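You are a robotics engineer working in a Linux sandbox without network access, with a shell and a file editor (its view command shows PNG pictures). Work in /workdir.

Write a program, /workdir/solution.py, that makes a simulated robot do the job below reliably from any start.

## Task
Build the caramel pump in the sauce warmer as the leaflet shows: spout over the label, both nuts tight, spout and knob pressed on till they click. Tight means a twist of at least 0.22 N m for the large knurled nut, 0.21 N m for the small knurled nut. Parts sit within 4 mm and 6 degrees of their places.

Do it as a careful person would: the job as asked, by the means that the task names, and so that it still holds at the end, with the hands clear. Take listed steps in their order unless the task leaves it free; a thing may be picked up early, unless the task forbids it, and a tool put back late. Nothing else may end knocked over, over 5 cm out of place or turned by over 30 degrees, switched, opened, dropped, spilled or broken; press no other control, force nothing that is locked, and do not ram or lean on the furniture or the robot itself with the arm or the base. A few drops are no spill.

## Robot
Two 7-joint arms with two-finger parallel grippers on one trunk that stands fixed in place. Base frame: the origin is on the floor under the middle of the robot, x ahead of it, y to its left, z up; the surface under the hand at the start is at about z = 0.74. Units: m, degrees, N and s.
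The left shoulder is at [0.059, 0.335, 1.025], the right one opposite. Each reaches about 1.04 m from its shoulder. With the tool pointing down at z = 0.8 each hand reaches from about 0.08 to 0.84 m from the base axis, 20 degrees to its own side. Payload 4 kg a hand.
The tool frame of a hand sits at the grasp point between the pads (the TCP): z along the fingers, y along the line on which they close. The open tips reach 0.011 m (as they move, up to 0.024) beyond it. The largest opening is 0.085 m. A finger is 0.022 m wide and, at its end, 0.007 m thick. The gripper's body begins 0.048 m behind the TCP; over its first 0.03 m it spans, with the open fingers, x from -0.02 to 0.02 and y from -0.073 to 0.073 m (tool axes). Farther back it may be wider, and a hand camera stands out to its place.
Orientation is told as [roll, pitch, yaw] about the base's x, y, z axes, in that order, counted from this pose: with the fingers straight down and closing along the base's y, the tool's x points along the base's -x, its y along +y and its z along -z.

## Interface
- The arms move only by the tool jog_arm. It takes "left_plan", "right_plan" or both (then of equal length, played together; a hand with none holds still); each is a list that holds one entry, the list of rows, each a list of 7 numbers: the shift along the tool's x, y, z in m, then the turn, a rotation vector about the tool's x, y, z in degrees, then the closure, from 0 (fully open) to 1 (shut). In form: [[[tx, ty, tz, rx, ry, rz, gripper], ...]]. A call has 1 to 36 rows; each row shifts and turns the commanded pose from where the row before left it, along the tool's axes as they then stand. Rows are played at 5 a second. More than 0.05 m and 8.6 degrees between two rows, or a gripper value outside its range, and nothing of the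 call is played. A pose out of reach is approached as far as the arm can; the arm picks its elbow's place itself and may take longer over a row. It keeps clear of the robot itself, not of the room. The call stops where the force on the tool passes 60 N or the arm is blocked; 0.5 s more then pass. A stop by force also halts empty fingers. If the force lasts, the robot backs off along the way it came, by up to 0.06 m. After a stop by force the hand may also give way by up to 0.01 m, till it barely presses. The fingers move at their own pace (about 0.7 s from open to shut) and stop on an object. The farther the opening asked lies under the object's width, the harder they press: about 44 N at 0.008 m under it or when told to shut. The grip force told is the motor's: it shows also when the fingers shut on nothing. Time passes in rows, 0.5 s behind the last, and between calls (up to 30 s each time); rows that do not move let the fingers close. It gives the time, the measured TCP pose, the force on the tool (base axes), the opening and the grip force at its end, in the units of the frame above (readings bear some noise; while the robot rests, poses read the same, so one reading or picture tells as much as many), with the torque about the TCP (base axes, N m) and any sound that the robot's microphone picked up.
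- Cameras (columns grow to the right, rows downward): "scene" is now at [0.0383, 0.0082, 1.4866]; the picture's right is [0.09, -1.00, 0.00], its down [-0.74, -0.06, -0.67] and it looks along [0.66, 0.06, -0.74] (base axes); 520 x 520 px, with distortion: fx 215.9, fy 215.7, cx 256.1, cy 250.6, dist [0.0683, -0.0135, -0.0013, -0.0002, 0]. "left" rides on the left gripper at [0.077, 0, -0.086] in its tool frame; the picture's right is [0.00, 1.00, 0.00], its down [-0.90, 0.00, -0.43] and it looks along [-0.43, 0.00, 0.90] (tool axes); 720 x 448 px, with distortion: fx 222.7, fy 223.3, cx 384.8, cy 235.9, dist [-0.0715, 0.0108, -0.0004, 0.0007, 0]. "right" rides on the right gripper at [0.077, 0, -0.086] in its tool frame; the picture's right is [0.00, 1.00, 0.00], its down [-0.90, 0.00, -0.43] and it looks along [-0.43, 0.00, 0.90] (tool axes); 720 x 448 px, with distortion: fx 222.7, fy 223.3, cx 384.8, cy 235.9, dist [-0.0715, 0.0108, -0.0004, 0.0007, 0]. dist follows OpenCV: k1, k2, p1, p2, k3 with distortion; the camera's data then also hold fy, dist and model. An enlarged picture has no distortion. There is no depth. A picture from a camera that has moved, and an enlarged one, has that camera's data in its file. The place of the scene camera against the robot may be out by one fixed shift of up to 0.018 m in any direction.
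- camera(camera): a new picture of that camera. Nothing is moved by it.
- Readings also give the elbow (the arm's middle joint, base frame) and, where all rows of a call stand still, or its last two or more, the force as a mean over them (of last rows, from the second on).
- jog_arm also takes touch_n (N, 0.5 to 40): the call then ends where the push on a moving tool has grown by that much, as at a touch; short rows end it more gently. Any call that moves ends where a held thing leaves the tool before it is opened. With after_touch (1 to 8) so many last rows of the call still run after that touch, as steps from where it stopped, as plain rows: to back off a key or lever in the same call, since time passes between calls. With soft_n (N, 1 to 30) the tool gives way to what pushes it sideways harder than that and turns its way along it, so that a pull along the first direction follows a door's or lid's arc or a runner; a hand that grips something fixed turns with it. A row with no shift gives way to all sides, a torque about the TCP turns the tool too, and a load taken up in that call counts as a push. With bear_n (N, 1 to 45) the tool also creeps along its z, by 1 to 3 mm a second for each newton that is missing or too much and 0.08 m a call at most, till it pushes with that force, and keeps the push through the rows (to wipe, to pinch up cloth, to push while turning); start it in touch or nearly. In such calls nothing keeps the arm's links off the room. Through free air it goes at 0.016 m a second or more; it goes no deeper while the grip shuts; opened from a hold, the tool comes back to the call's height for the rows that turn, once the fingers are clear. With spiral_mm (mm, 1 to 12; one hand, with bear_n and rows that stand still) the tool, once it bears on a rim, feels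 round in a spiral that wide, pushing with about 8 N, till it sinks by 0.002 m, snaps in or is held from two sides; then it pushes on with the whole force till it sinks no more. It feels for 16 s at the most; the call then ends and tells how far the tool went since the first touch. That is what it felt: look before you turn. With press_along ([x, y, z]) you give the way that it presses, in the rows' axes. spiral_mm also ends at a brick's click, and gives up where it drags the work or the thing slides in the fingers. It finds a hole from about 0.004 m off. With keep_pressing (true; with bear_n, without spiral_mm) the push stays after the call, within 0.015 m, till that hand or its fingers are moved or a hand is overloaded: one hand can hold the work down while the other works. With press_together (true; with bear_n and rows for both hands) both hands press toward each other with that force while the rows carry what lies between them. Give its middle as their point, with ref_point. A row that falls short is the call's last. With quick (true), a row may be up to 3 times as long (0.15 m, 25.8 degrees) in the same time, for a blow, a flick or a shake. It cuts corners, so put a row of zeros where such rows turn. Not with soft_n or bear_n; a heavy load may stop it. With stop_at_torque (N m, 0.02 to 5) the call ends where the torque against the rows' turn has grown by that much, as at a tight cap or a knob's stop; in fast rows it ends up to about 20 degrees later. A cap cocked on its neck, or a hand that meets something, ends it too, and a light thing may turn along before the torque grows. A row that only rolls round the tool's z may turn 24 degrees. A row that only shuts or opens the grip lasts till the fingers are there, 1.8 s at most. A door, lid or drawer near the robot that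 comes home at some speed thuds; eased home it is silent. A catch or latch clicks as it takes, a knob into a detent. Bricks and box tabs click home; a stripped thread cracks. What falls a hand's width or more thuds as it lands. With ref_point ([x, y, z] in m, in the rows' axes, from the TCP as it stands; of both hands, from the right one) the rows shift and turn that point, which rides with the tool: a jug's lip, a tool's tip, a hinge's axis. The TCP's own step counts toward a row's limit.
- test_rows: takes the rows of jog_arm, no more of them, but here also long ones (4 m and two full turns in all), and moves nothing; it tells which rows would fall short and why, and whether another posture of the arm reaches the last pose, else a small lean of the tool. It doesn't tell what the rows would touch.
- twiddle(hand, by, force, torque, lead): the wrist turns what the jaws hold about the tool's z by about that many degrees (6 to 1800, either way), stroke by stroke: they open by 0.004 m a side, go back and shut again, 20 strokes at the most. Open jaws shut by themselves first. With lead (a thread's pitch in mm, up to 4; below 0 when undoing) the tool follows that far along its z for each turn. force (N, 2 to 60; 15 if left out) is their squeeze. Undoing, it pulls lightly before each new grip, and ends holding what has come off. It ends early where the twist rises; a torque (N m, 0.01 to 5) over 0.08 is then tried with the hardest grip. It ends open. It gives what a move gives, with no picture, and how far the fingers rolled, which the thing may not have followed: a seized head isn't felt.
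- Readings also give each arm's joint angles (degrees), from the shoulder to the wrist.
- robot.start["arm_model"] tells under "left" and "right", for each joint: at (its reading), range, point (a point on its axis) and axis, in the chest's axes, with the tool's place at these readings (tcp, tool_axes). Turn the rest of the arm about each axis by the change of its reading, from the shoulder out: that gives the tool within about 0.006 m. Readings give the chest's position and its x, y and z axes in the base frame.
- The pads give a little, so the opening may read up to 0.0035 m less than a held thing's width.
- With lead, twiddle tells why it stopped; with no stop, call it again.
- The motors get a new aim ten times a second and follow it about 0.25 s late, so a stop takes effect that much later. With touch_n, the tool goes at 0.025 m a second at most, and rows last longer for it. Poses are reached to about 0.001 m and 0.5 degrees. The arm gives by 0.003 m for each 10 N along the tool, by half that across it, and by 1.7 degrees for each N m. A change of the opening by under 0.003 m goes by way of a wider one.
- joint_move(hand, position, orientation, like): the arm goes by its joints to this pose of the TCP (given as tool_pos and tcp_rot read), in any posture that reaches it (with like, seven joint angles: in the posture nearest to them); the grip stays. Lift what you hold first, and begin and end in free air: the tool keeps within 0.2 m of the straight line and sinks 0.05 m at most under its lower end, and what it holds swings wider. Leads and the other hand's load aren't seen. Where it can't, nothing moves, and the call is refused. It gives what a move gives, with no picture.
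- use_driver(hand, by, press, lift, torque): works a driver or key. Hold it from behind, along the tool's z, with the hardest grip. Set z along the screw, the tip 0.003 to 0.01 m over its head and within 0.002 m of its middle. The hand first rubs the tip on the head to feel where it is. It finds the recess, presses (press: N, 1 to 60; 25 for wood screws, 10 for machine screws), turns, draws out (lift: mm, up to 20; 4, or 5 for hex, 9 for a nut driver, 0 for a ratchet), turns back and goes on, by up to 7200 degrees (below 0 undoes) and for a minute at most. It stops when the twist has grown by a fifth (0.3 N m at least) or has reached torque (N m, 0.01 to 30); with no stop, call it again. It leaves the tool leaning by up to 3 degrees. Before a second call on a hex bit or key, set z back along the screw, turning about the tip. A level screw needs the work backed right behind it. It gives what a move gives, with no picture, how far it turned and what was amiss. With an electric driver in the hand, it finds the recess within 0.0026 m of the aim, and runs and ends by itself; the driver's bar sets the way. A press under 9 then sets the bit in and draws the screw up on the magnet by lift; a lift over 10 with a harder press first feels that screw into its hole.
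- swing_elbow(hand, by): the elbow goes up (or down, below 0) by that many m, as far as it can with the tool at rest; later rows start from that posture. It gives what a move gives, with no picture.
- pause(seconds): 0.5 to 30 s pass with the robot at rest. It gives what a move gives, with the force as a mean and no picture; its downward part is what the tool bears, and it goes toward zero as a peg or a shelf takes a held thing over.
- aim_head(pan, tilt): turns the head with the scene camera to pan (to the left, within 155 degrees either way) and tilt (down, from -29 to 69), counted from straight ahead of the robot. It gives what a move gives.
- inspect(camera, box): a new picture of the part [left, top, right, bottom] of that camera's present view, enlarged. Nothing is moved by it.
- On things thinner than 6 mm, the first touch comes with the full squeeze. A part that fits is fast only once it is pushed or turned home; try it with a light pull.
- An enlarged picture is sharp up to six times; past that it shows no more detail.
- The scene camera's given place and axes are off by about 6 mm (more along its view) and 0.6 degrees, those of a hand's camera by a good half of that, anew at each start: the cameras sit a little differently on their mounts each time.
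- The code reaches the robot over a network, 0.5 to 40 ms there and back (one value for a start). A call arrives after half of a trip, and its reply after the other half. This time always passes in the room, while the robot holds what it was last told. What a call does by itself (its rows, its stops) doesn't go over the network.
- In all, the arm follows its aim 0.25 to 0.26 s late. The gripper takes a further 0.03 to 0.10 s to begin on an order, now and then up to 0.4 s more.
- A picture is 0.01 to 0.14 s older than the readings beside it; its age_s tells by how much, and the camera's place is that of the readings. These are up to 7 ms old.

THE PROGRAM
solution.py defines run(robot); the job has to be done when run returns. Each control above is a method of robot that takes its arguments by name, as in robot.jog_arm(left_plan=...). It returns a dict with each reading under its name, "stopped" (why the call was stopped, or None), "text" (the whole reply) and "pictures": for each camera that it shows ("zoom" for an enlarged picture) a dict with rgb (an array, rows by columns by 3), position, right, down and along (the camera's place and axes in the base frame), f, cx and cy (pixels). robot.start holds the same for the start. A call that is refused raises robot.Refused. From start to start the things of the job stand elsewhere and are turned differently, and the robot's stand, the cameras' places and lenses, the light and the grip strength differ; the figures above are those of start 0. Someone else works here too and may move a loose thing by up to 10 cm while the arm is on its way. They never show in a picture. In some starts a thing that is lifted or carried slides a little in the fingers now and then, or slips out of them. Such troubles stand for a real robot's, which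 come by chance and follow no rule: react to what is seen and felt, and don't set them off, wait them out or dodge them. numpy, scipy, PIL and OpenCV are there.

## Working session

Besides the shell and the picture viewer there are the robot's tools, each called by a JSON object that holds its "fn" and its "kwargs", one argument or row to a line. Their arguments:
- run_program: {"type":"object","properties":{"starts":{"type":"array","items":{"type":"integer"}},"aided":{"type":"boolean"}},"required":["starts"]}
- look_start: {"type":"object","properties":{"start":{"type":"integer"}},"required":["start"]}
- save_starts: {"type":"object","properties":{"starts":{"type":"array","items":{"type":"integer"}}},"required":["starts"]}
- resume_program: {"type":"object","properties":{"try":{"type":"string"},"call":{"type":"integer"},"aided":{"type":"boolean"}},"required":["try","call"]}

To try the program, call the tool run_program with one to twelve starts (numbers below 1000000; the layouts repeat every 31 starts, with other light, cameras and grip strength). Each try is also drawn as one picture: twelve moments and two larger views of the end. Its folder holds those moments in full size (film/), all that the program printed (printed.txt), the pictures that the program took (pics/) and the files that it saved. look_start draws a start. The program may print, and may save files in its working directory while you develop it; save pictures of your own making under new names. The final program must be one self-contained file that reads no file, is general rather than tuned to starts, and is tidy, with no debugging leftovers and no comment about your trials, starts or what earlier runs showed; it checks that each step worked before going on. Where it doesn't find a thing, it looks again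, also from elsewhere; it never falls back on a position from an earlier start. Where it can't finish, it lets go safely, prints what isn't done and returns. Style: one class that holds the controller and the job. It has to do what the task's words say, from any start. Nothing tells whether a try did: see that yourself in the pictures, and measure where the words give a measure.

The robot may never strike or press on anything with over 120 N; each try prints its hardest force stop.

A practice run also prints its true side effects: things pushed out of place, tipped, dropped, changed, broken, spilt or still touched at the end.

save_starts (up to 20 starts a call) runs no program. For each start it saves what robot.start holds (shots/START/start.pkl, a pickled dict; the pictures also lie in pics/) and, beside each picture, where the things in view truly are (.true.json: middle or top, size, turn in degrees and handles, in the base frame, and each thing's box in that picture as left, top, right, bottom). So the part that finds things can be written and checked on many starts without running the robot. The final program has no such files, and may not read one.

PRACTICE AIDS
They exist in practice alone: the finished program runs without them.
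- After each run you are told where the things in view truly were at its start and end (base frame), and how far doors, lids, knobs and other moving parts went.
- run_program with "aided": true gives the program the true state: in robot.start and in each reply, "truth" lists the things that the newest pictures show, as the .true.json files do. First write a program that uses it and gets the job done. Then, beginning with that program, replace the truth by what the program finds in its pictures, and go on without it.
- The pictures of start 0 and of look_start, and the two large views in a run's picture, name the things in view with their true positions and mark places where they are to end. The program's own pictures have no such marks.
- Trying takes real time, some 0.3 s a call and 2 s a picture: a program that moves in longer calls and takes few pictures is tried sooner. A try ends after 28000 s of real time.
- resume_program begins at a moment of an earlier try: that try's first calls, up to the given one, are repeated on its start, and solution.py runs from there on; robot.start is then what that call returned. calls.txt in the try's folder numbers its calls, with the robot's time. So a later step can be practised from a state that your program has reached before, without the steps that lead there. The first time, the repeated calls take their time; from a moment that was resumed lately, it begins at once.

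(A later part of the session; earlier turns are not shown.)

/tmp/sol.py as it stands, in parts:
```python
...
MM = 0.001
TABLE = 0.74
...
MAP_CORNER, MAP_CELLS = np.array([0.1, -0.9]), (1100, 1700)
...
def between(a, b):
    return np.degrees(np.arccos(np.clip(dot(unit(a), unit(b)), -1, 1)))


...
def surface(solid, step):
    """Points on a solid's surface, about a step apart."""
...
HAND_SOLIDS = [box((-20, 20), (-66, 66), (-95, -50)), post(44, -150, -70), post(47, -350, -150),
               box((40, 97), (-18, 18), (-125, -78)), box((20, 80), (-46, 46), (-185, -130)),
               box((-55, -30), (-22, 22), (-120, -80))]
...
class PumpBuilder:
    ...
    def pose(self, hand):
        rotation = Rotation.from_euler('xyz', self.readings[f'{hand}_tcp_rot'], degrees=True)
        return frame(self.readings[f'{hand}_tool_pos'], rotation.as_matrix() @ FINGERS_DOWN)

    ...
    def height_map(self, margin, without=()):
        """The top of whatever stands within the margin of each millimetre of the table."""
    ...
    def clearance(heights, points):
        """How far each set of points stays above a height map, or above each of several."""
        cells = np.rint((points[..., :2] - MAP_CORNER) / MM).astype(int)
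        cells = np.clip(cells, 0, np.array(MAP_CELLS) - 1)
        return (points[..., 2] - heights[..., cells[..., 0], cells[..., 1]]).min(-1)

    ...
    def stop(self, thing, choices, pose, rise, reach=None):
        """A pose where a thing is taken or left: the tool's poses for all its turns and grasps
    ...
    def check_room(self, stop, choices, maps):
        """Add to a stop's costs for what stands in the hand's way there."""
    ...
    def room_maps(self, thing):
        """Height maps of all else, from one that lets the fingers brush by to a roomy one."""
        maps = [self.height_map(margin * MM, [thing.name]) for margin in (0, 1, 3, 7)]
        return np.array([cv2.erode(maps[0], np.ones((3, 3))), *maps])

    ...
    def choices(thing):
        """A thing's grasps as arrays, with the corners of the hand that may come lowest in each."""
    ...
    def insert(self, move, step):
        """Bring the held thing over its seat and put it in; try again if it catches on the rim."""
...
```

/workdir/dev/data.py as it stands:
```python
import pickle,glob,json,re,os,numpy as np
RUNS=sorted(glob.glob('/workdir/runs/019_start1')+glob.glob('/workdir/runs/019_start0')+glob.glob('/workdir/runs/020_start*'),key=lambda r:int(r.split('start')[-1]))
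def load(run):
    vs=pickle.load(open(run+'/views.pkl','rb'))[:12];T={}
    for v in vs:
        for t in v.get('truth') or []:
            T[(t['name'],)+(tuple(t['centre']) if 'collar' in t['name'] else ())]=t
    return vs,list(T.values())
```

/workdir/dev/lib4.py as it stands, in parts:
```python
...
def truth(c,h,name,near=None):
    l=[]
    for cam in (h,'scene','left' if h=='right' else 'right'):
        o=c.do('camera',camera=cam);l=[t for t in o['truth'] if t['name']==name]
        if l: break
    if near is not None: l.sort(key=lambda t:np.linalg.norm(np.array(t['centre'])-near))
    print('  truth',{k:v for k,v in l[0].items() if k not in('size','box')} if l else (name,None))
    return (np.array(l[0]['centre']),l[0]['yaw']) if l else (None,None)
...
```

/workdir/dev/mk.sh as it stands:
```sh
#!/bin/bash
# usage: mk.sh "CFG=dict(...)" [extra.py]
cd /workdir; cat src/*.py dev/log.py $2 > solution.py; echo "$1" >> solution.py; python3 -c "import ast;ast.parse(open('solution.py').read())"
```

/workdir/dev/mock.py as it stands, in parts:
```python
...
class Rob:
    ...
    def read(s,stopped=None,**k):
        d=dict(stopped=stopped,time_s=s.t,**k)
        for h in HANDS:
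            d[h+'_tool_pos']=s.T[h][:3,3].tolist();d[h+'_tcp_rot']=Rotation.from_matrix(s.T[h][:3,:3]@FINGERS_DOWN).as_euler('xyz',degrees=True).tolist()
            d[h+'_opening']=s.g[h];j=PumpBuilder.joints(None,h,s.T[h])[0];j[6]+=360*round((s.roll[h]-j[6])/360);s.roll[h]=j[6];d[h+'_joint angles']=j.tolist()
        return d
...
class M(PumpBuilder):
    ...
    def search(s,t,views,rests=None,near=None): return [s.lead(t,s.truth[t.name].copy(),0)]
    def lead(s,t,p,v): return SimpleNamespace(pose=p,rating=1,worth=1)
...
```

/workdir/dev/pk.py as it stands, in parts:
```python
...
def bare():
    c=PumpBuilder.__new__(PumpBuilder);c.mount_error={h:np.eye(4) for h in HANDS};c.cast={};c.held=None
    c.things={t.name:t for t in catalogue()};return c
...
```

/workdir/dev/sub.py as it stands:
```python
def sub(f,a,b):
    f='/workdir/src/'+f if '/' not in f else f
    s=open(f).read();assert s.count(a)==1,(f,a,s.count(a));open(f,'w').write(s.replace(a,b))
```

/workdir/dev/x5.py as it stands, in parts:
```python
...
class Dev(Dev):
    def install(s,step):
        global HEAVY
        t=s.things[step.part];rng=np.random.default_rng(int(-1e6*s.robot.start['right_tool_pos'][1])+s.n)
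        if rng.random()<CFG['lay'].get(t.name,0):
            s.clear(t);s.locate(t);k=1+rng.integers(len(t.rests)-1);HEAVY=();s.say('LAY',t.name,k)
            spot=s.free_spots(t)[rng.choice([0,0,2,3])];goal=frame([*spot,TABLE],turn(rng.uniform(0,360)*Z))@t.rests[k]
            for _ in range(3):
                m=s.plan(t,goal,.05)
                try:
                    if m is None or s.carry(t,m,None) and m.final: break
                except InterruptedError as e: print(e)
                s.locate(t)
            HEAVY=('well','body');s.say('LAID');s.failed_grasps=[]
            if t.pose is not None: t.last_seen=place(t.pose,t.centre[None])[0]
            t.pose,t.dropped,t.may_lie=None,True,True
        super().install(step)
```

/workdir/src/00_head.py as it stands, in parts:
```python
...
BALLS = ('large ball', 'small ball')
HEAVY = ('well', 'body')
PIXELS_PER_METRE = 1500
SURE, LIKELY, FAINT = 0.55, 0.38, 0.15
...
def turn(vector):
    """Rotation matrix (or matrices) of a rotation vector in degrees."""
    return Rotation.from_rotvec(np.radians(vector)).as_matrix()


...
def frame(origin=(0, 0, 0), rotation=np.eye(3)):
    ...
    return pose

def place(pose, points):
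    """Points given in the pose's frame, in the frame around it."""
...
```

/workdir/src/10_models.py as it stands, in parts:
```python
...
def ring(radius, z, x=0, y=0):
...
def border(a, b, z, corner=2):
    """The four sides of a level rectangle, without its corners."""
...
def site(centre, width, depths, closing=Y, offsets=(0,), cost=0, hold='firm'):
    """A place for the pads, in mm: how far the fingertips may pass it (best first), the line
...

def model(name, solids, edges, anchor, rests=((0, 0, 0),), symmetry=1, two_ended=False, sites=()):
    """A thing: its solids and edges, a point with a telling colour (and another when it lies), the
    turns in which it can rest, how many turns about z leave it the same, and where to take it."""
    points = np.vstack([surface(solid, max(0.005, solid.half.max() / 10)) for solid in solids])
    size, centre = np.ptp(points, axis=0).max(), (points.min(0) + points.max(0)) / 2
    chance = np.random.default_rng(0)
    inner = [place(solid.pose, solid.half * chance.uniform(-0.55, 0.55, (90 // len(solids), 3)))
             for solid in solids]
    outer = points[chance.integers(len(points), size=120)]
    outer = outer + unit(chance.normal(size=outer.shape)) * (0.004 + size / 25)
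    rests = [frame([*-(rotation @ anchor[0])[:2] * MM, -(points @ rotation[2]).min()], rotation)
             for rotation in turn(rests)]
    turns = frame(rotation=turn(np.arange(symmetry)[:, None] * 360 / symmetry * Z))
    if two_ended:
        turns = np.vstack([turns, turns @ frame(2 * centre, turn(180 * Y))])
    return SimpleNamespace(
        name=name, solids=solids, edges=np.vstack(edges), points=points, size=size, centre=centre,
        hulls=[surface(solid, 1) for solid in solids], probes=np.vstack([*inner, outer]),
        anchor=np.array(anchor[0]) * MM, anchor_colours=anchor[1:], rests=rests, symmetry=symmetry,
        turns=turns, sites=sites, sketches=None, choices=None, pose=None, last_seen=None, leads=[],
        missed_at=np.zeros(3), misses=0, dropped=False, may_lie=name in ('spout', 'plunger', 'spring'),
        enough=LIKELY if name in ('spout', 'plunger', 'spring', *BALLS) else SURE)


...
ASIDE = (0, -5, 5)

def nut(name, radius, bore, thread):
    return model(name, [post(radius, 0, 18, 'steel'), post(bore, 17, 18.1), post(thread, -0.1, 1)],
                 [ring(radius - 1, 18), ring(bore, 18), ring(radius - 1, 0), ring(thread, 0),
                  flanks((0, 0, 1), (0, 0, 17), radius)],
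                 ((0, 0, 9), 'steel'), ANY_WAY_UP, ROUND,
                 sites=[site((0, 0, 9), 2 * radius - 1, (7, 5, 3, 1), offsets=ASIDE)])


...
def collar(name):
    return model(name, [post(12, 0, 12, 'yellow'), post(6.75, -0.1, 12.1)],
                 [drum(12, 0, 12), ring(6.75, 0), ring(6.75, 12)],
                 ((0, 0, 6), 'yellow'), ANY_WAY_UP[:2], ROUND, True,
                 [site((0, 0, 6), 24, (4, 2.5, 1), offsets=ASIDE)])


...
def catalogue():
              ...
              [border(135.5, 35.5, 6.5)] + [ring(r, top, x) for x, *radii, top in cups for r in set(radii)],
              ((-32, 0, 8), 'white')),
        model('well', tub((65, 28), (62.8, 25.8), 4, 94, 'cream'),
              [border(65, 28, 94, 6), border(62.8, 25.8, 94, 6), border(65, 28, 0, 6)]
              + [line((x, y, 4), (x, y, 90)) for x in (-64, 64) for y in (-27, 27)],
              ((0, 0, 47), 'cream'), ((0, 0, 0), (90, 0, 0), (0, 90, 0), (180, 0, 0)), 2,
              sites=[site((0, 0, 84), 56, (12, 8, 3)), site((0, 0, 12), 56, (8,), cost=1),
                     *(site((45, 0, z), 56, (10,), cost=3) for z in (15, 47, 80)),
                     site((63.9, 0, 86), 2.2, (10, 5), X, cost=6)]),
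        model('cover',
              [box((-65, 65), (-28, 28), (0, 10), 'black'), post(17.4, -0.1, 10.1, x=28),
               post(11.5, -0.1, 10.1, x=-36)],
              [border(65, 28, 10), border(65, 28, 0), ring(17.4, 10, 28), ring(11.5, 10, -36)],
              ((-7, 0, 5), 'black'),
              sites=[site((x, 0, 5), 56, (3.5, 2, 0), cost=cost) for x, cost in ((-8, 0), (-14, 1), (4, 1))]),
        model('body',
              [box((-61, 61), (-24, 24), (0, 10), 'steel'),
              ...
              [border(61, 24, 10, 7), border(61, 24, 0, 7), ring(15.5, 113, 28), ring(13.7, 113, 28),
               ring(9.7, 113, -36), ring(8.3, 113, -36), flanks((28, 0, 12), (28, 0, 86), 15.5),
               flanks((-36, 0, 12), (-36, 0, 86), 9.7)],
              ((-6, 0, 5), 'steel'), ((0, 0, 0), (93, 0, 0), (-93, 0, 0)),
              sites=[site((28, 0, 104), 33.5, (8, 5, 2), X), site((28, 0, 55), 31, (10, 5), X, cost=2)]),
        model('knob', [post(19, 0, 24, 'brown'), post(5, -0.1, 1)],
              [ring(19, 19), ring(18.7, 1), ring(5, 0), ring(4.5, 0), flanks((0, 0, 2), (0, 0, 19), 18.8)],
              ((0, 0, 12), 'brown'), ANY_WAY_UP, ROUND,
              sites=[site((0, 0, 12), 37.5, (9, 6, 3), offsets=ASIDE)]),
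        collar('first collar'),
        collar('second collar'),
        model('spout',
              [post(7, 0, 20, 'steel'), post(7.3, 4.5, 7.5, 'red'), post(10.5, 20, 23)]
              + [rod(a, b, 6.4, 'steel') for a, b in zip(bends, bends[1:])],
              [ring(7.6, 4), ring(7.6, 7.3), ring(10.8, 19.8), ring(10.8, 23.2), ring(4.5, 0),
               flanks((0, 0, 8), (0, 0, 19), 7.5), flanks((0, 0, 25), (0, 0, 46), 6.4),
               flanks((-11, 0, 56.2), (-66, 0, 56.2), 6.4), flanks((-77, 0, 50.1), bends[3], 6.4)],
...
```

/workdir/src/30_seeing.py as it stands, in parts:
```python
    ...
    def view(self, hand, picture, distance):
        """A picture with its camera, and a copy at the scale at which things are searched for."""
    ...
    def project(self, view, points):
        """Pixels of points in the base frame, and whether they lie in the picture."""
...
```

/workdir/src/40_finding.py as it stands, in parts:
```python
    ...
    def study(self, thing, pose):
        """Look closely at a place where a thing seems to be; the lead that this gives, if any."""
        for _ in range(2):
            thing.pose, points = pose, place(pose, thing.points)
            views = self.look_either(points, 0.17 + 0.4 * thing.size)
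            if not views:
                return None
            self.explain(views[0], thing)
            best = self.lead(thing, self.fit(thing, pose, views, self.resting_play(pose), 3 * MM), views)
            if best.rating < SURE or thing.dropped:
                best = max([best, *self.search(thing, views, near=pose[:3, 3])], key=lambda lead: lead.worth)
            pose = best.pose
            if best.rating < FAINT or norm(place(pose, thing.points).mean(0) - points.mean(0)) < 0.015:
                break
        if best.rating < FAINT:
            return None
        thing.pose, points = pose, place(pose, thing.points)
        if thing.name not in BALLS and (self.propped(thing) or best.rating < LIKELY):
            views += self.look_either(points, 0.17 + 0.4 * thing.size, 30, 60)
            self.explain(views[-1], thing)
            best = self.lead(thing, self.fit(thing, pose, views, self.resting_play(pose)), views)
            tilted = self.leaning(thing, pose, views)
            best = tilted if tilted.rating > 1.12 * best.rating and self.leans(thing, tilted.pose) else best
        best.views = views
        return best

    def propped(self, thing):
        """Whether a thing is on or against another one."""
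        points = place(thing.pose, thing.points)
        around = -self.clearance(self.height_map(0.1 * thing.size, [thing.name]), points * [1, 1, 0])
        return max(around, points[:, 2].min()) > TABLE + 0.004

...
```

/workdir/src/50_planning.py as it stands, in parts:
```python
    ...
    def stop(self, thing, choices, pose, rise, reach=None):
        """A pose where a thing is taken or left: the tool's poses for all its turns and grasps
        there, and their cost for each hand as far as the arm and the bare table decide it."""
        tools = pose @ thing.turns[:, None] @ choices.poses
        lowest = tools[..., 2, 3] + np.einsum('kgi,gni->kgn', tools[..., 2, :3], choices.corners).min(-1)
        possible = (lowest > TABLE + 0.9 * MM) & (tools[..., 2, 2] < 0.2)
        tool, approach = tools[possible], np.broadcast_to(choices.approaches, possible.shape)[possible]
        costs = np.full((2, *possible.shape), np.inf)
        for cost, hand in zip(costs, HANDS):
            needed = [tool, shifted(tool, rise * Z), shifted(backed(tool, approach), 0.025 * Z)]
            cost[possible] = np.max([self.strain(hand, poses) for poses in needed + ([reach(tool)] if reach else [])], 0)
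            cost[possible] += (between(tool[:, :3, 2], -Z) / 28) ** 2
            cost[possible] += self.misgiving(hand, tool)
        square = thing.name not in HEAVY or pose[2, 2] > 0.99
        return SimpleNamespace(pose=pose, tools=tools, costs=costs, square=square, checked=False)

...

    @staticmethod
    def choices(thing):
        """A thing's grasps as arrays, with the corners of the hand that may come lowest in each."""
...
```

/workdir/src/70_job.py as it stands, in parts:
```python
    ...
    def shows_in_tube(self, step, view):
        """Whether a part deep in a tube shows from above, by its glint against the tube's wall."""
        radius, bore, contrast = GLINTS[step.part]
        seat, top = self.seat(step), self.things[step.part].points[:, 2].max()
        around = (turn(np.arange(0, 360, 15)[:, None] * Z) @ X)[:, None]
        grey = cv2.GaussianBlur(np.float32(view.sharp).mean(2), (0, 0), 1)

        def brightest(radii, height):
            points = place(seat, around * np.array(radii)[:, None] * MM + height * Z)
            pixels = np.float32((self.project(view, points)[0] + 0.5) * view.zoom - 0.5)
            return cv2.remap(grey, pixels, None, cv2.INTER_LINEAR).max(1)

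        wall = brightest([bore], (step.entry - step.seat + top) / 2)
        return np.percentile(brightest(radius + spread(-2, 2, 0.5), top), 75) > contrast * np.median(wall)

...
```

```bash
cd /workdir/dev && python3 - <<'EOF'
from sub import sub
sub('00_head.py',"HEAVY = ('well', 'body')\n","STOOD_FIRST = ('well', 'body', 'small nut', 'large nut', 'knob')\n")
sub('50_planning.py',"thing.name not in HEAVY or","thing.name not in STOOD_FIRST or")
sub('10_models.py','''def model(name, solids, edges, anchor, rests=((0, 0, 0),), symmetry=1, two_ended=False, sites=()):
    """A thing: its solids and edges, a point with a telling colour (and another when it lies), the
    turns in which it can rest, how many turns about z leave it the same, and where to take it."""
''','''def model(name, solids, edges, anchor, rests=((0, 0, 0),), symmetry=1, two_ended=False, sites=(),
          mouth=()):
    """A thing: its solids and edges, a point with a telling colour (and another when it lies), the
    turns in which it can rest, how many turns about z leave it the same, where to take it, and
    lines on the rim and in the opening of its hollow end."""
''')
sub('10_models.py',"turns=turns, sites=sites, sketches=None,","turns=turns, sites=sites, mouth=[edge[None, :, :3] for edge in mouth], sketches=None,")
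sub('10_models.py',"""sites=[site((0, 0, 9), 2 * radius - 1, (7, 5, 3, 1), offsets=ASIDE)])""","""sites=[site((0, 0, 9), 2 * radius - 1, (7, 5, 3, 1), offsets=ASIDE)],
                 mouth=(ring(radius - 2.2, 0), ring(thread - 1.1, 0)))""")
sub('10_models.py',"""site((63.9, 0, 86), 2.2, (10, 5), X, cost=6)]),""","""site((63.9, 0, 86), 2.2, (10, 5), X, cost=6)],
              mouth=(border(63.9, 26.9, 94, 8), border(45, 12, 94))),""")
sub('10_models.py',"""sites=[site((0, 0, 12), 37.5, (9, 6, 3), offsets=ASIDE)]),""","""sites=[site((0, 0, 12), 37.5, (9, 6, 3), offsets=ASIDE)],
              mouth=(ring(9, 0), ring(2.5, 0))),""")
sub('30_seeing.py','''    @staticmethod
    def shades(rgb):''','''    def brightness(self, view, points):
        """The grey values at a table of points."""
        grey = cv2.GaussianBlur(np.float32(view.sharp).mean(2), (0, 0), 1)
        pixels = np.float32((self.project(view, points)[0] + 0.5) * view.zoom - 0.5)
        return cv2.remap(grey, pixels, None, cv2.INTER_LINEAR)

    @staticmethod
    def shades(rgb):''')
sub('70_job.py','''        grey = cv2.GaussianBlur(np.float32(view.sharp).mean(2), (0, 0), 1)

''','''
''')
sub('70_job.py','''            pixels = np.float32((self.project(view, points)[0] + 0.5) * view.zoom - 0.5)
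            return cv2.remap(grey, pixels, None, cv2.INTER_LINEAR).max(1)
''','''            return self.brightness(view, points).max(1)
''')
sub('40_finding.py','''                best = max([best, *self.search(thing, views, near=pose[:3, 3])], key=lambda lead: lead.worth)
''','''                best.worth *= 1 if thing.dropped else 1.1
                best = max([best, *self.search(thing, views, near=pose[:3, 3])], key=lambda lead: lead.worth)
''')
sub('40_finding.py','''        thing.pose, points = pose, place(pose, thing.points)
        if thing.name not in BALLS and''','''        thing.pose = best.pose = pose = self.way_up(thing, pose, views[0])
        points = place(pose, thing.points)
        if thing.name not in BALLS and''')
sub('40_finding.py','''    def propped(self, thing):''','''    def way_up(self, thing, pose, view):
        """A standing thing's pose with its hollow end up or down, as a view from above shows it:
        the hollow is darker than its rim."""
        if not thing.mouth or abs(pose[2, 2]) < 0.9:
            return pose
        mouth_down, mouth_up = sorted((pose, pose @ frame(2 * thing.centre, turn(180 * Y))),
                                      key=lambda pose: place(pose, thing.mouth[0])[0, 0, 2])
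        rim, hollow = (np.median(self.brightness(view, place(mouth_up, points))) for points in thing.mouth)
        return mouth_up if hollow < 0.78 * rim else mouth_down

    def propped(self, thing):''')
EOF
sed -i "s/HEAVY=('well','body');/STOOD_FIRST=keep;/; s/global HEAVY/global STOOD_FIRST/; s/HEAVY=();/keep=STOOD_FIRST;STOOD_FIRST=();/; s/k=1+rng.integers(len(t.rests)-1);/k=1+rng.integers(len(t.rests)-1);k=CFG.get('rest',{}).get(t.name,k);/" x5.py; cat x5.py; cat mock.py
```

```text
# lay parts on their sides or heads first, to practise the recovery
class Dev(Dev):
    def install(s,step):
        global STOOD_FIRST
        t=s.things[step.part];rng=np.random.default_rng(int(-1e6*s.robot.start['right_tool_pos'][1])+s.n)
        if rng.random()<CFG['lay'].get(t.name,0):
            s.clear(t);s.locate(t);k=1+rng.integers(len(t.rests)-1);k=CFG.get('rest',{}).get(t.name,k);keep=STOOD_FIRST;STOOD_FIRST=();s.say('LAY',t.name,k)
            spot=s.free_spots(t)[rng.choice([0,0,2,3])];goal=frame([*spot,TABLE],turn(rng.uniform(0,360)*Z))@t.rests[k]
            for _ in range(3):
                m=s.plan(t,goal,.05)
                try:
                    if m is None or s.carry(t,m,None) and m.final: break
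                except InterruptedError as e: print(e)
                s.locate(t)
            STOOD_FIRST=keep;s.say('LAID');s.failed_grasps=[]
            if t.pose is not None: t.last_seen=place(t.pose,t.centre[None])[0]
            t.pose,t.dropped,t.may_lie=None,True,True
        super().install(step)
"""Kinematic stand-in: perfect perception, checks reach and collisions. usage: mock.py [-v] [-drop SEED] layouts"""
from pk import *
import traceback,warnings;warnings.simplefilter('ignore')
LAY=pickle.load(open('/workdir/dev/layouts.pkl','rb'))
V='-v' in sys.argv
DROP=int(sys.argv[sys.argv.index('-drop')+1]) if '-drop' in sys.argv else 0
class Rob:
    class Refused(Exception): pass
    def __init__(s):
        s.T={h:frame((0.33,0.56*SIDE[h],1.08),turn(180*Z)@FINGERS_DOWN) for h in HANDS};s.g={h:0.085 for h in HANDS};s.t=0;s.calls=0;s.pics=0
        s.roll={h:0 for h in HANDS};s.c=None;s.notes=[];s.start=dict(s.read(),pictures={h:{} for h in HANDS})
    def read(s,stopped=None,**k):
        d=dict(stopped=stopped,time_s=s.t,**k)
        for h in HANDS:
            d[h+'_tool_pos']=s.T[h][:3,3].tolist();d[h+'_tcp_rot']=Rotation.from_matrix(s.T[h][:3,:3]@FINGERS_DOWN).as_euler('xyz',degrees=True).tolist()
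            d[h+'_opening']=s.g[h];j=PumpBuilder.joints(None,h,s.T[h])[0];j[6]+=360*round((s.roll[h]-j[6])/360);s.roll[h]=j[6];d[h+'_joint angles']=j.tolist()
        return d
    def note(s,x):
        if x not in s.notes: s.notes.append(x)
    def joint_move(s,hand,position,orientation,like):
        s.T[hand]=frame(position,Rotation.from_euler('xyz',orientation,degrees=True).as_matrix()@FINGERS_DOWN);s.t+=6;s.roll[hand]=like[6];s.note('jm') if s.t>20 else 0;return s.read()
    def twiddle(s,hand,**k):
        s.t+=100;return s.read('the twist at the wrist rose to the torque asked for')
    def jog_arm(s,left_plan=None,right_plan=None,touch_n=None,bear_n=None,press_along=None):
        h='left' if left_plan else 'right';rows=np.array((left_plan or right_plan)[0]);c=s.c;s.calls+=1;s.t+=.5
        assert 1<=len(rows)<=36 and norm(rows[:,:3]).max()<=.05 and norm(rows[:,3:6]).max()<=8.6
        if bear_n:
            s.t+=len(rows)*.2;d=min(c.held_height(h)-c.step.seat,len(rows)*.0028);s.T[h]=shifted(s.T[h],-d*Z);return s.read(heard='snap' if c.held_height(h)-d<c.step.seat+1e-4 and c.step.pressed else None)
        for r in rows:
            T=s.T[h]@frame(r[:3],turn(r[3:6]));s.t+=.2 if not touch_n else max(.2,norm(r[:3])/.025)
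            j=c.joints(h,T)[0];j[6]+=360*round((s.roll[h]-j[6])/360);s.roll[h]=j[6]
            if j[3]<1 or j[3]>147 or j[5]>119 or abs(j[6])>172: s.note(f'REACH {c.doing} {h} {j.round()} {sys._getframe(4).f_code.co_name} {sys._getframe(5).f_code.co_name} {T[:3,3]}');return s.read(**{'out of reach':1})
            if c.held and touch_n and place(T@c.held.grip,c.held.points)[:,2].min()<TABLE-1e-4: return s.read('touch')
            s.T[h]=T;want=0.085*(1-r[6])
            if not c.held: s.g[h]=max(want,c.move.grasp.site.width) if c.move and want<c.move.grasp.site.width and sys._getframe(3).f_code.co_name=='set_fingers' else want
            pts=place(T,np.vstack([c.hand_points,c.finger_points(s.g[h])]))
            if pts[:,2].min()<TABLE: s.note(f'TABLE {c.doing}')
            for n,p in c.truth.items():
                t=c.things[n]
                if t is c.held or norm(p[:2,3]-T[:2,3])>t.size+.25: continue
                if distance_to(moved(t.solids,p),pts).min()<=0 and not (n==c.doing and want<t.size+.01): s.note(f'HIT {n} by hand, doing {c.doing}')
                if c.held and not (touch_n or norm(r[:3])<.0101) and distance_to(moved(t.solids,p),place(T@c.held.grip,c.held.points)).min()<=0: s.note(f'HIT {n} by {c.held.name}')
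            if c.held and DROP and c.held.name not in c.lost and T[2,3]>c.move.origin[2,3]+.05 and c.rng.random()<.1:
                c.lost.add(c.held.name);c.truth[c.held.name]=c.somewhere(c.held,T[:2,3],True);s.g[h]=0;return s.read('the held thing left the tool')
        return s.read()
class M(PumpBuilder):
    doing='survey';move=None
    def somewhere(s,t,near,any_rest=False):
        while True:
            rest=t.rests[s.rng.integers(len(t.rests)) if any_rest else 0]
            p=frame([*(near+s.rng.uniform(-.13,.13,2)),TABLE],turn(s.rng.uniform(0,360)*Z))@rest;P=place(p,t.points)
            if all(distance_to(moved(s.things[n].solids,q),np.vstack([P,P*[1,1,0]+[0,0,TABLE+.002]])).min()>.012 for n,q in s.truth.items() if n!=t.name) and P[:,0].min()>.3 and P[:,0].max()<.93: return p
    def snap(s,h,points,margin=0): s.robot.pics+=1;return SimpleNamespace(hand=h)
    def survey(s):
        s.table_sides=ConvexHull(grid((.27,1.0),(-.72,.6))).equations
        s.overview()
        for n,t in s.things.items(): t.pose=s.truth[n].copy()
        s.calibrate([])
    def take_stock(s,names,views):
        for n in names: s.things[n].pose=s.truth[n].copy();s.things[n].leads=s.search(s.things[n],0)
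    def search(s,t,views,rests=None,near=None): return [s.lead(t,s.truth[t.name].copy(),0)]
    def lead(s,t,p,v): return SimpleNamespace(pose=p,rating=1,worth=1)
    def leaning(s,t,p,v): return s.lead(t,p,v)
    def fit(s,t,pose,*a,**k): return pose
    def rate(s,t,poses,*a):
        if t.name not in s.truth or s.step and s.step.part==t.name and s.reviewing: return 1-norm(poses[:,:3,3]-poses[0,:3,3])
        return np.ones(len(poses))
    reviewing=False;step=None
    def review(s,step,h):
        s.reviewing=True;r=super().review(step,h);s.reviewing=False;s.truth[step.part]=s.things[step.part].pose.copy();return r
    def explain(s,*a): pass
    def maps(s,v): return [0]
    def share_seen(s,*a): return 1
    def install(s,step): s.step=step;super().install(step)
    def tighten(s,step):
        r=super().tighten(step)
        if not r: s.robot.note('tighten failed')
        return r
    def plan(s,t,goal=None,rise=0.):
        s.doing=t.name;t0=time.process_time()
        m=s.move=super().plan(t,goal,rise)
        if m is None: return None
        s.plan_t+=time.process_time()-t0
        a,b=t.pose@m.take,m.end@m.leave
        s.log.append(f"{t.name[0]+t.name[-3:]}:{m.hand[0]}{between(a[:3,2],-Z):.0f}>{between(b[:3,2],-Z):.0f}{'p' if m.grasp.site.hold=='pinch' else 'm' if m.grasp.site.hold!='firm' else ''}{'' if m.final and goal is not None else '*'}")
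        if V: print(t.name,m.hand,t.pose[:3,3],m.end[:3,3],m.final,s.joints(m.hand,a)[0].round(),s.joints(m.hand,b)[0].round(),m.grasp.site.centre*1e3,m.grasp.cost)
        return m
    def shows_in_tube(s,*a): return True
    def drag(s,t):
        h,o,p=s.plan_drag(t);tool=p[0];way=(backed(p[-1],-.024)-backed(p[0],-.024))[:3,3];s.log.append('DRAG');s.travel(h,shifted(tool,.03*Z));s.truth[t.name]=t.pose=shifted(t.pose,way);t.misses=0
    def let_go(s,m):
        t=s.held;s.truth[t.name]=s.pose(m.hand)@t.grip;super().let_go(m)
    def travel(s,h,goal):
        r=super().travel(h,goal)
        if not r: s.robot.note(f'no travel {s.doing} {sys._getframe(1).f_code.co_name}')
        return r
def layout(k):
    P=dict(LAY[k])
    for r in RUNS:
        if int(r.split('start')[-1])%31==k: P['warmer']=pickle.load(open(r+'/poses.pkl','rb'))['warmer']
    P['warmer'][0,3]=np.clip(P['warmer'][0,3],.61,.66)
    P.setdefault('leaflet',frame(P['warmer'][:3,3]+[.235,.27,0]))
    return P
args=[a for i,a in enumerate(sys.argv[1:]) if a[0]!='-' and sys.argv[i]!='-drop']
for k in map(int,args) if args else range(31):
    r=Rob();c=M(r);r.c=c;c.truth=layout(k);c.log=[];c.plan_t=0;c.lost=set();c.rng=np.random.default_rng(k+100*DROP)
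    for n,t in c.things.items():
        if n not in c.truth: c.truth[n]=c.somewhere(t,np.array([.6,-.3]))
    t0=time.process_time()
    import io,contextlib;buf=io.StringIO()
    try:
        with contextlib.redirect_stdout(sys.stdout if V else buf): c.build()
    except Exception: traceback.print_exc()
    msg=[l for l in buf.getvalue().splitlines() if 'slipped' not in l and 'is built' not in l]
    print(k,' '.join(c.log),f'| {r.t:.0f}s {r.calls}c {r.pics}p plan{c.plan_t:.0f}s',msg or '',r.notes or '',flush=True)
```

```bash
cd /workdir/dev && sed -i "s/    def leaning(s,t,p,v): return s.lead(t,p,v)/    def leaning(s,t,p,v): return s.lead(t,p,v)\n    def way_up(s,t,p,v): return p/" mock.py && (OMP_NUM_THREADS=1 timeout 560 python3 mock.py -drop 5 0 3 6 9 > /tmp/m1.txt 2>&1 & OMP_NUM_THREADS=1 timeout 560 python3 mock.py -drop 6 2 23 28 30 > /tmp/m2.txt 2>&1; wait); cat /tmp/m1.txt /tmp/m2.txt | cut -c1-600
```

```text
0 well:l0>0 body:l0>0 body:r33>60* body:l0>0 sall:r0>0 sall:r0>0 lall:r10>10 lall:r10>10 sing:r10>10 pger:r10>10 pger:r21>75 cver:l0>0 cver:l0>0 snut:r0>0 snut:r45>45* snut:r50>40* snut:l0>0 lnut:r20>20 lnut:r45>45* lnut:r50>40* lnut:l0>0 sout:r0>0* sout:r7>90 flar:r10>10 flar:r33>60 slar:r10>10 knob:r20>20 knob:r10>10 | 1076s 409c 116p plan68s  
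3 well:l0>0 well:r30>60* well:l0>0 body:l15>15 body:l18>75* body:l15>15 sall:l0>0 sall:l10>10 lall:r0>0 lall:r0>0 sing:r10>10 sing:r15>15* sing:l40>50 pger:r10>10 pger:r10>10 cver:l0>0 cver:l10>10* cver:l0>0 snut:l0>0 lnut:r10>10 lnut:l10>10 sout:l7>90 sout:l7>90 flar:r0>0 DRAG flar:r15>90 slar:r0>0 slar:r33>60 knob:r10>10 knob:r10>10 | 1127s 427c 123p plan61s  
6 well:l0>0 well:l0>0* well:r40>50* well:l0>0 body:l15>15 body:l18>75* body:l15>15 sall:r0>0 sall:r10>10 lall:r0>0 lall:r0>0 sing:r0>0 sing:r0>0 pger:r20>20 pger:r9>9* pger:l46>50 cver:l0>0 cver:l0>0 snut:l10>10 lnut:r0>0 lnut:r0>0 sout:r7>7* sout:r10>97 flar:r10>10 flar:r10>10 slar:r0>0 slar:r0>0 knob:r10>10 knob:r10>10 | 1037s 417c 121p plan62s  
9 well:r0>0 body:r15>15 body:r15>15 sall:r0>0 sall:r0>0 lall:r0>0 lall:r0>0 sing:r0>0 sing:r0>0 pger:r10>10 cver:r0>0 cver:r0>0 snut:r0>0 snut:r21>15* snut:r40>50* snut:l0>0 lnut:r0>0 lnut:r0>0 sout:r0>0* sout:r0>97 flar:r0>0 flar:r33>60 slar:r0>0 slar:r0>0 knob:r10>10 knob:r0>0 | 967s 380c 114p plan67s  
2 lall:r10>10p* lall:r0>0* well:r10>10 well:l10>10 body:l15>15 body:l18>75* body:r15>15 sall:r0>0 sall:r0>0 lall:r10>10 sing:r20>20 sing:r20>20 pger:r30>30 pger:r20>20 cver:l10>10 cver:l10>10 snut:l10>10 snut:l0>0 lnut:l10>10 DRAG DRAG DRAG lnut:r45>45* lnut:r52>40* lnut:r10>10 sout:l7>90 sout:r7>90 flar:r10>10 flar:r10>10 slar:r10>10 DRAG DRAG slar:l30>60 knob:r10>10 knob:r52>40* knob:r10>10 | 1136s 446c 130p plan65s  
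23 well:l10>10 well:l45>45* well:l40>50* well:l10>10 body:l15>15 body:l15>15 sall:r0>0 sall:r0>0 lall:r10>10 lall:r10>10 sing:r10>10 sing:r10>10 pger:r10>10 pger:r10>10 cver:l10>10 cver:l10>10 snut:r0>0 snut:r40>50* snut:r0>0 lnut:l10>10 | 671s 283c 88p plan38s ['Stopped, as no hand gets at the large nut. Not done: large nut, spout, first collar, second collar, knob.'] 
28 well:l0>0 well:r50>40* well:l0>0 body:l0>0 body:l33>60* body:l0>0 sall:r0>0 lall:r10>10 lall:r10>10 sing:r10>10 sing:r10>10 pger:r10>10 pger:r20>20 cver:r0>0 cver:l0>0 snut:r0>0 snut:r0>0 lnut:r10>10 lnut:r42>50* lnut:r10>10 sout:r0>0* sout:r7>90 flar:r30>30 flar:r10>10 slar:r10>10 slar:r45>45 knob:l10>10 knob:r33>60* knob:r10>10 | 1072s 417c 122p plan63s  
30 well:l0>0 well:l0>0 body:l15>15 body:l15>15 sall:r0>0 sall:r0>0 lall:r10>10 lall:r0>0 sing:r15>15* sing:r40>50 sing:r0>0 pger:r30>30 pger:r7>90 cver:l0>0 cver:r0>0 snut:r0>0 snut:r0>0 lnut:r0>0 lnut:l45>45* lnut:l52>40* lnut:l10>10 sout:r7>7* sout:l7>90 sout:r0>0* sout:l7>90 flar:r0>0 flar:r0>0 slar:r0>0 slar:r45>45 knob:r10>10 knob:r45>45* knob:r30>60* knob:r0>0 | 1172s 463c 130p plan81s  
```

```bash
cd /workdir/dev && cat > /tmp/m3.py <<'EOF'
import sys
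sys.argv=['mock.py','-drop','6','23']
sys.path.insert(0,'/workdir/dev')
exec(open('/workdir/dev/mock.py').read())
t=c.things['large nut'];print(t.pose, c.truth['warmer'][:3,3],c.truth['leaflet'][:3,3],c.truth['drying board'][:3,3])
pickle.dump({n:x.pose for n,x in c.things.items()},open('/tmp/st23.pkl','wb'))
H=c.height_map(0);im=np.uint8(np.clip((H-TABLE)*1500,0,255));p=((t.pose[:2,3]-MAP_CORNER)/MM).astype(int)
im=cv2.cvtColor(im,cv2.COLOR_GRAY2BGR);cv2.circle(im,(p[1],p[0]),30,(0,0,255),2)
cv2.imwrite('/workdir/v/m.png',cv2.resize(im[::-1,::-1],None,fx=.5,fy=.5))
EOF
OMP_NUM_THREADS=1 python3 /tmp/m3.py
```

```text
23 well:l10>10 well:l45>45* well:l40>50* well:l10>10 body:l15>15 body:l15>15 sall:r0>0 sall:r0>0 lall:r10>10 lall:r10>10 sing:r10>10 sing:r10>10 pger:r10>10 pger:r10>10 cver:l10>10 cver:l10>10 snut:r0>0 snut:r40>50* snut:r0>0 lnut:l10>10 | 671s 283c 88p plan41s ['Stopped, as no hand gets at the large nut. Not done: large nut, spout, first collar, second collar, knob.'] 
[[-0.   -0.7  -0.71  0.81]
 [ 0.   -0.71  0.7  -0.02]
 [-1.    0.    0.    0.76]
 [ 0.    0.    0.    1.  ]] [ 0.66 -0.01  0.74] [0.9  0.26 0.74] [ 0.57 -0.28  0.74]
```

View /workdir/v/m.png

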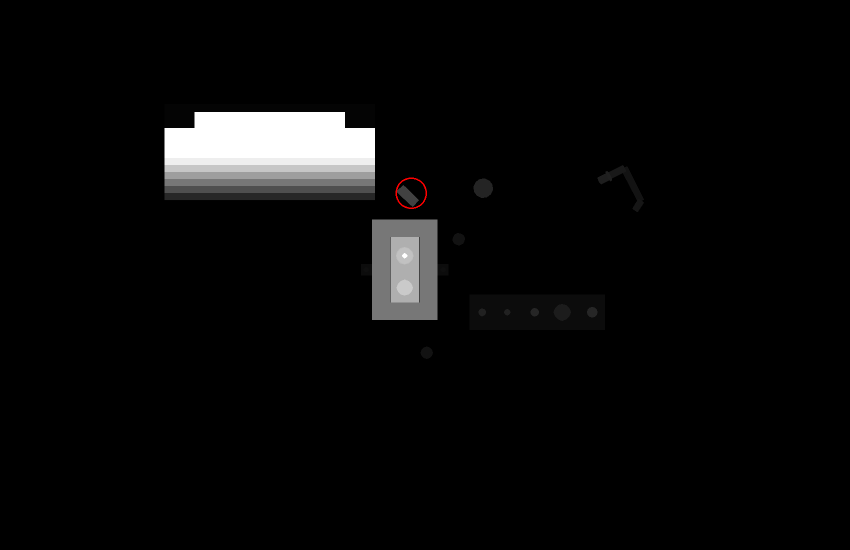

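```bash
cd /workdir/dev && python3 - <<'EOF'
from sub import sub
sub('10_models.py','''def nut(name, radius, bore, thread):''','''def endwise(height):
    return site((0, 0, height / 2), height, (3,), Z, cost=4, hold='makeshift')


def nut(name, radius, bore, thread):''')
sub('10_models.py',"(7, 5, 3, 1), offsets=ASIDE)],","(7, 5, 3, 1), offsets=ASIDE), endwise(18)],")
sub('10_models.py',"[site((0, 0, 6), 24, (4, 2.5, 1), offsets=ASIDE)])","[site((0, 0, 6), 24, (4, 2.5, 1), offsets=ASIDE), endwise(12)])")
sub('10_models.py',"37.5, (9, 6, 3), offsets=ASIDE)],","37.5, (9, 6, 3), offsets=ASIDE), endwise(24)],")
EOF
(OMP_NUM_THREADS=1 timeout 560 python3 mock.py -drop 5 3 > /tmp/m1.txt 2>&1 & OMP_NUM_THREADS=1 timeout 560 python3 mock.py -drop 6 2 23 > /tmp/m2.txt 2>&1; wait); cat /tmp/m1.txt /tmp/m2.txt | cut -c1-600
cd /workdir; dev/mk.sh "CFG=dict(limit=3600,peek=0,p=.25,drop={'well':.3,'body':.3},lay={'well':.5,'body':.25,'knob':.7,'large nut':.5,'small nut':.6,'first collar':.3,'plunger':.2})" "dev/x4.py dev/x5.py"
```

```text
3 well:l0>0 well:r30>60* well:l0>0 body:l15>15 body:l18>75* body:l15>15 sall:l0>0 sall:l10>10 lall:r0>0 lall:r0>0 sing:r10>10 sing:r15>15* sing:l40>50 pger:r10>10 pger:r10>10 cver:l0>0 cver:l10>10* cver:l0>0 snut:l0>0 lnut:r10>10 lnut:l10>10 sout:l7>90 sout:l7>90 flar:r0>0 DRAG flar:r15>90 slar:r0>0 slar:r33>60 knob:r10>10 knob:r10>10 | 1127s 427c 123p plan74s  
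2 lall:r10>10p* lall:r0>0* well:r10>10 well:l10>10 body:l15>15 body:l18>75* body:r15>15 sall:r0>0 sall:r0>0 lall:r10>10 sing:r20>20 sing:r20>20 pger:r30>30 pger:r20>20 cver:l10>10 cver:l10>10 snut:l10>10 snut:l0>0 lnut:l10>10 DRAG DRAG DRAG lnut:r45>45* lnut:r52>40* lnut:r10>10 sout:l7>90 sout:r7>90 flar:r10>10 flar:r10>10 slar:r10>10 DRAG DRAG slar:l30>60 knob:r10>10 knob:r52>40* knob:r10>10 | 1136s 446c 130p plan69s  
23 well:l10>10 well:l45>45* well:l40>50* well:l10>10 body:l15>15 body:l15>15 sall:r0>0 sall:r0>0 lall:r10>10 lall:r10>10 sing:r10>10 sing:r10>10 pger:r10>10 pger:r10>10 cver:l10>10 cver:l10>10 snut:r0>0 snut:r40>50* snut:r0>0 lnut:l10>10 | 671s 283c 88p plan37s ['Stopped, as no hand gets at the large nut. Not done: large nut, spout, first collar, second collar, knob.'] 
```

```bash
cd /workdir/dev && cat > /tmp/m4.py <<'EOF'
import sys;sys.path.insert(0,'/workdir/dev')
from pk import *
c=bare();P=pickle.load(open('/tmp/st23.pkl','rb'))
for n,p in P.items(): c.things[n].pose=p
c.hand_points=np.vstack([surface(solid, 0.016) for solid in HAND_SOLIDS]);c.failed_grasps=[];c.active='left'
t=c.things['large nut'];ch=c.choices(t);print(len(ch.grasps),(~ch.firm).sum())
s=c.stop(t,ch,t.pose,.05);print('reach',np.isfinite(s.costs[...,ch.firm]).sum((1,2)),np.isfinite(s.costs[...,~ch.firm]).sum((1,2)))
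i=np.argwhere(np.isfinite(s.costs[1])&~ch.firm)
print(sorted({round(float(between(s.tools[a,b][:3,2],-Z))) for a,b in i}))
maps=c.room_maps(t)
for a,b in i[::len(i)//12]:
    T=s.tools[a,b];H=place(T,c.hand_points);cl=c.clearance(maps[1],H[:,None]);print(T[:3,2],T[:3,0],cl.min(),H[cl.argmin()],c.hand_points[cl.argmin()])
c.check_room(s,ch,maps);print('room',np.isfinite(s.costs).sum((1,2)))
EOF
python3 /tmp/m4.py
```

```text
364 28
reach [194 149] [ 0 56]
[25, 30, 35, 40, 45, 50]
[ 0.5   0.5  -0.71] [-0.5  -0.5  -0.71] -0.05858920469047568 [ 0.72 -0.02  0.8 ] [ 0.02  0.07 -0.05]
[ 0.5   0.5  -0.71] [-0.5  -0.5  -0.71] -0.05858920469047568 [ 0.72 -0.02  0.8 ] [ 0.02  0.07 -0.05]
[ 0.5   0.5  -0.71] [-0.5  -0.5  -0.71] -0.05858920469047568 [ 0.72 -0.02  0.8 ] [ 0.02  0.07 -0.05]
[ 0.5   0.5  -0.71] [-0.5  -0.5  -0.71] -0.05858920469047568 [ 0.72 -0.02  0.8 ] [ 0.02  0.07 -0.05]
[ 0.5   0.5  -0.71] [-0.5  -0.5  -0.71] -0.05858920469047568 [ 0.72 -0.02  0.8 ] [ 0.02  0.07 -0.05]
[ 0.5   0.5  -0.71] [-0.5  -0.5  -0.71] -0.05858920469047568 [ 0.72 -0.02  0.8 ] [ 0.02  0.07 -0.05]
[ 0.54  0.55 -0.64] [-0.45 -0.46 -0.77] -0.06436630473000093 [ 0.72 -0.03  0.79] [ 0.02  0.05 -0.05]
[ 0.4   0.41 -0.82] [-0.57 -0.58 -0.57] -0.04790818713198586 [ 0.72 -0.01  0.81] [ 0.02  0.07 -0.05]
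[ 0.35  0.36 -0.87] [-0.61 -0.62 -0.5 ] -0.04308555860601615 [ 0.72 -0.01  0.81] [ 0.02  0.07 -0.05]
[ 0.54  0.55 -0.64] [-0.45 -0.46 -0.77] -0.06436630473000093 [ 0.72 -0.03  0.79] [ 0.02  0.05 -0.05]
[ 0.4   0.41 -0.82] [-0.57 -0.58 -0.57] -0.04790818713198586 [ 0.72 -0.01  0.81] [ 0.02  0.07 -0.05]
[ 0.35  0.36 -0.87] [-0.61 -0.62 -0.5 ] -0.04308555860601626 [ 0.72 -0.01  0.81] [ 0.02  0.07 -0.05]
[ 0.5   0.5  -0.71] [-0.5  -0.5  -0.71] -0.05858920469047568 [ 0.72 -0.02  0.8 ] [ 0.02  0.07 -0.05]
[ 0.5   0.5  -0.71] [-0.5  -0.5  -0.71] -0.05858920469047568 [ 0.72 -0.02  0.8 ] [ 0.02  0.07 -0.05]
room [0 0]
```

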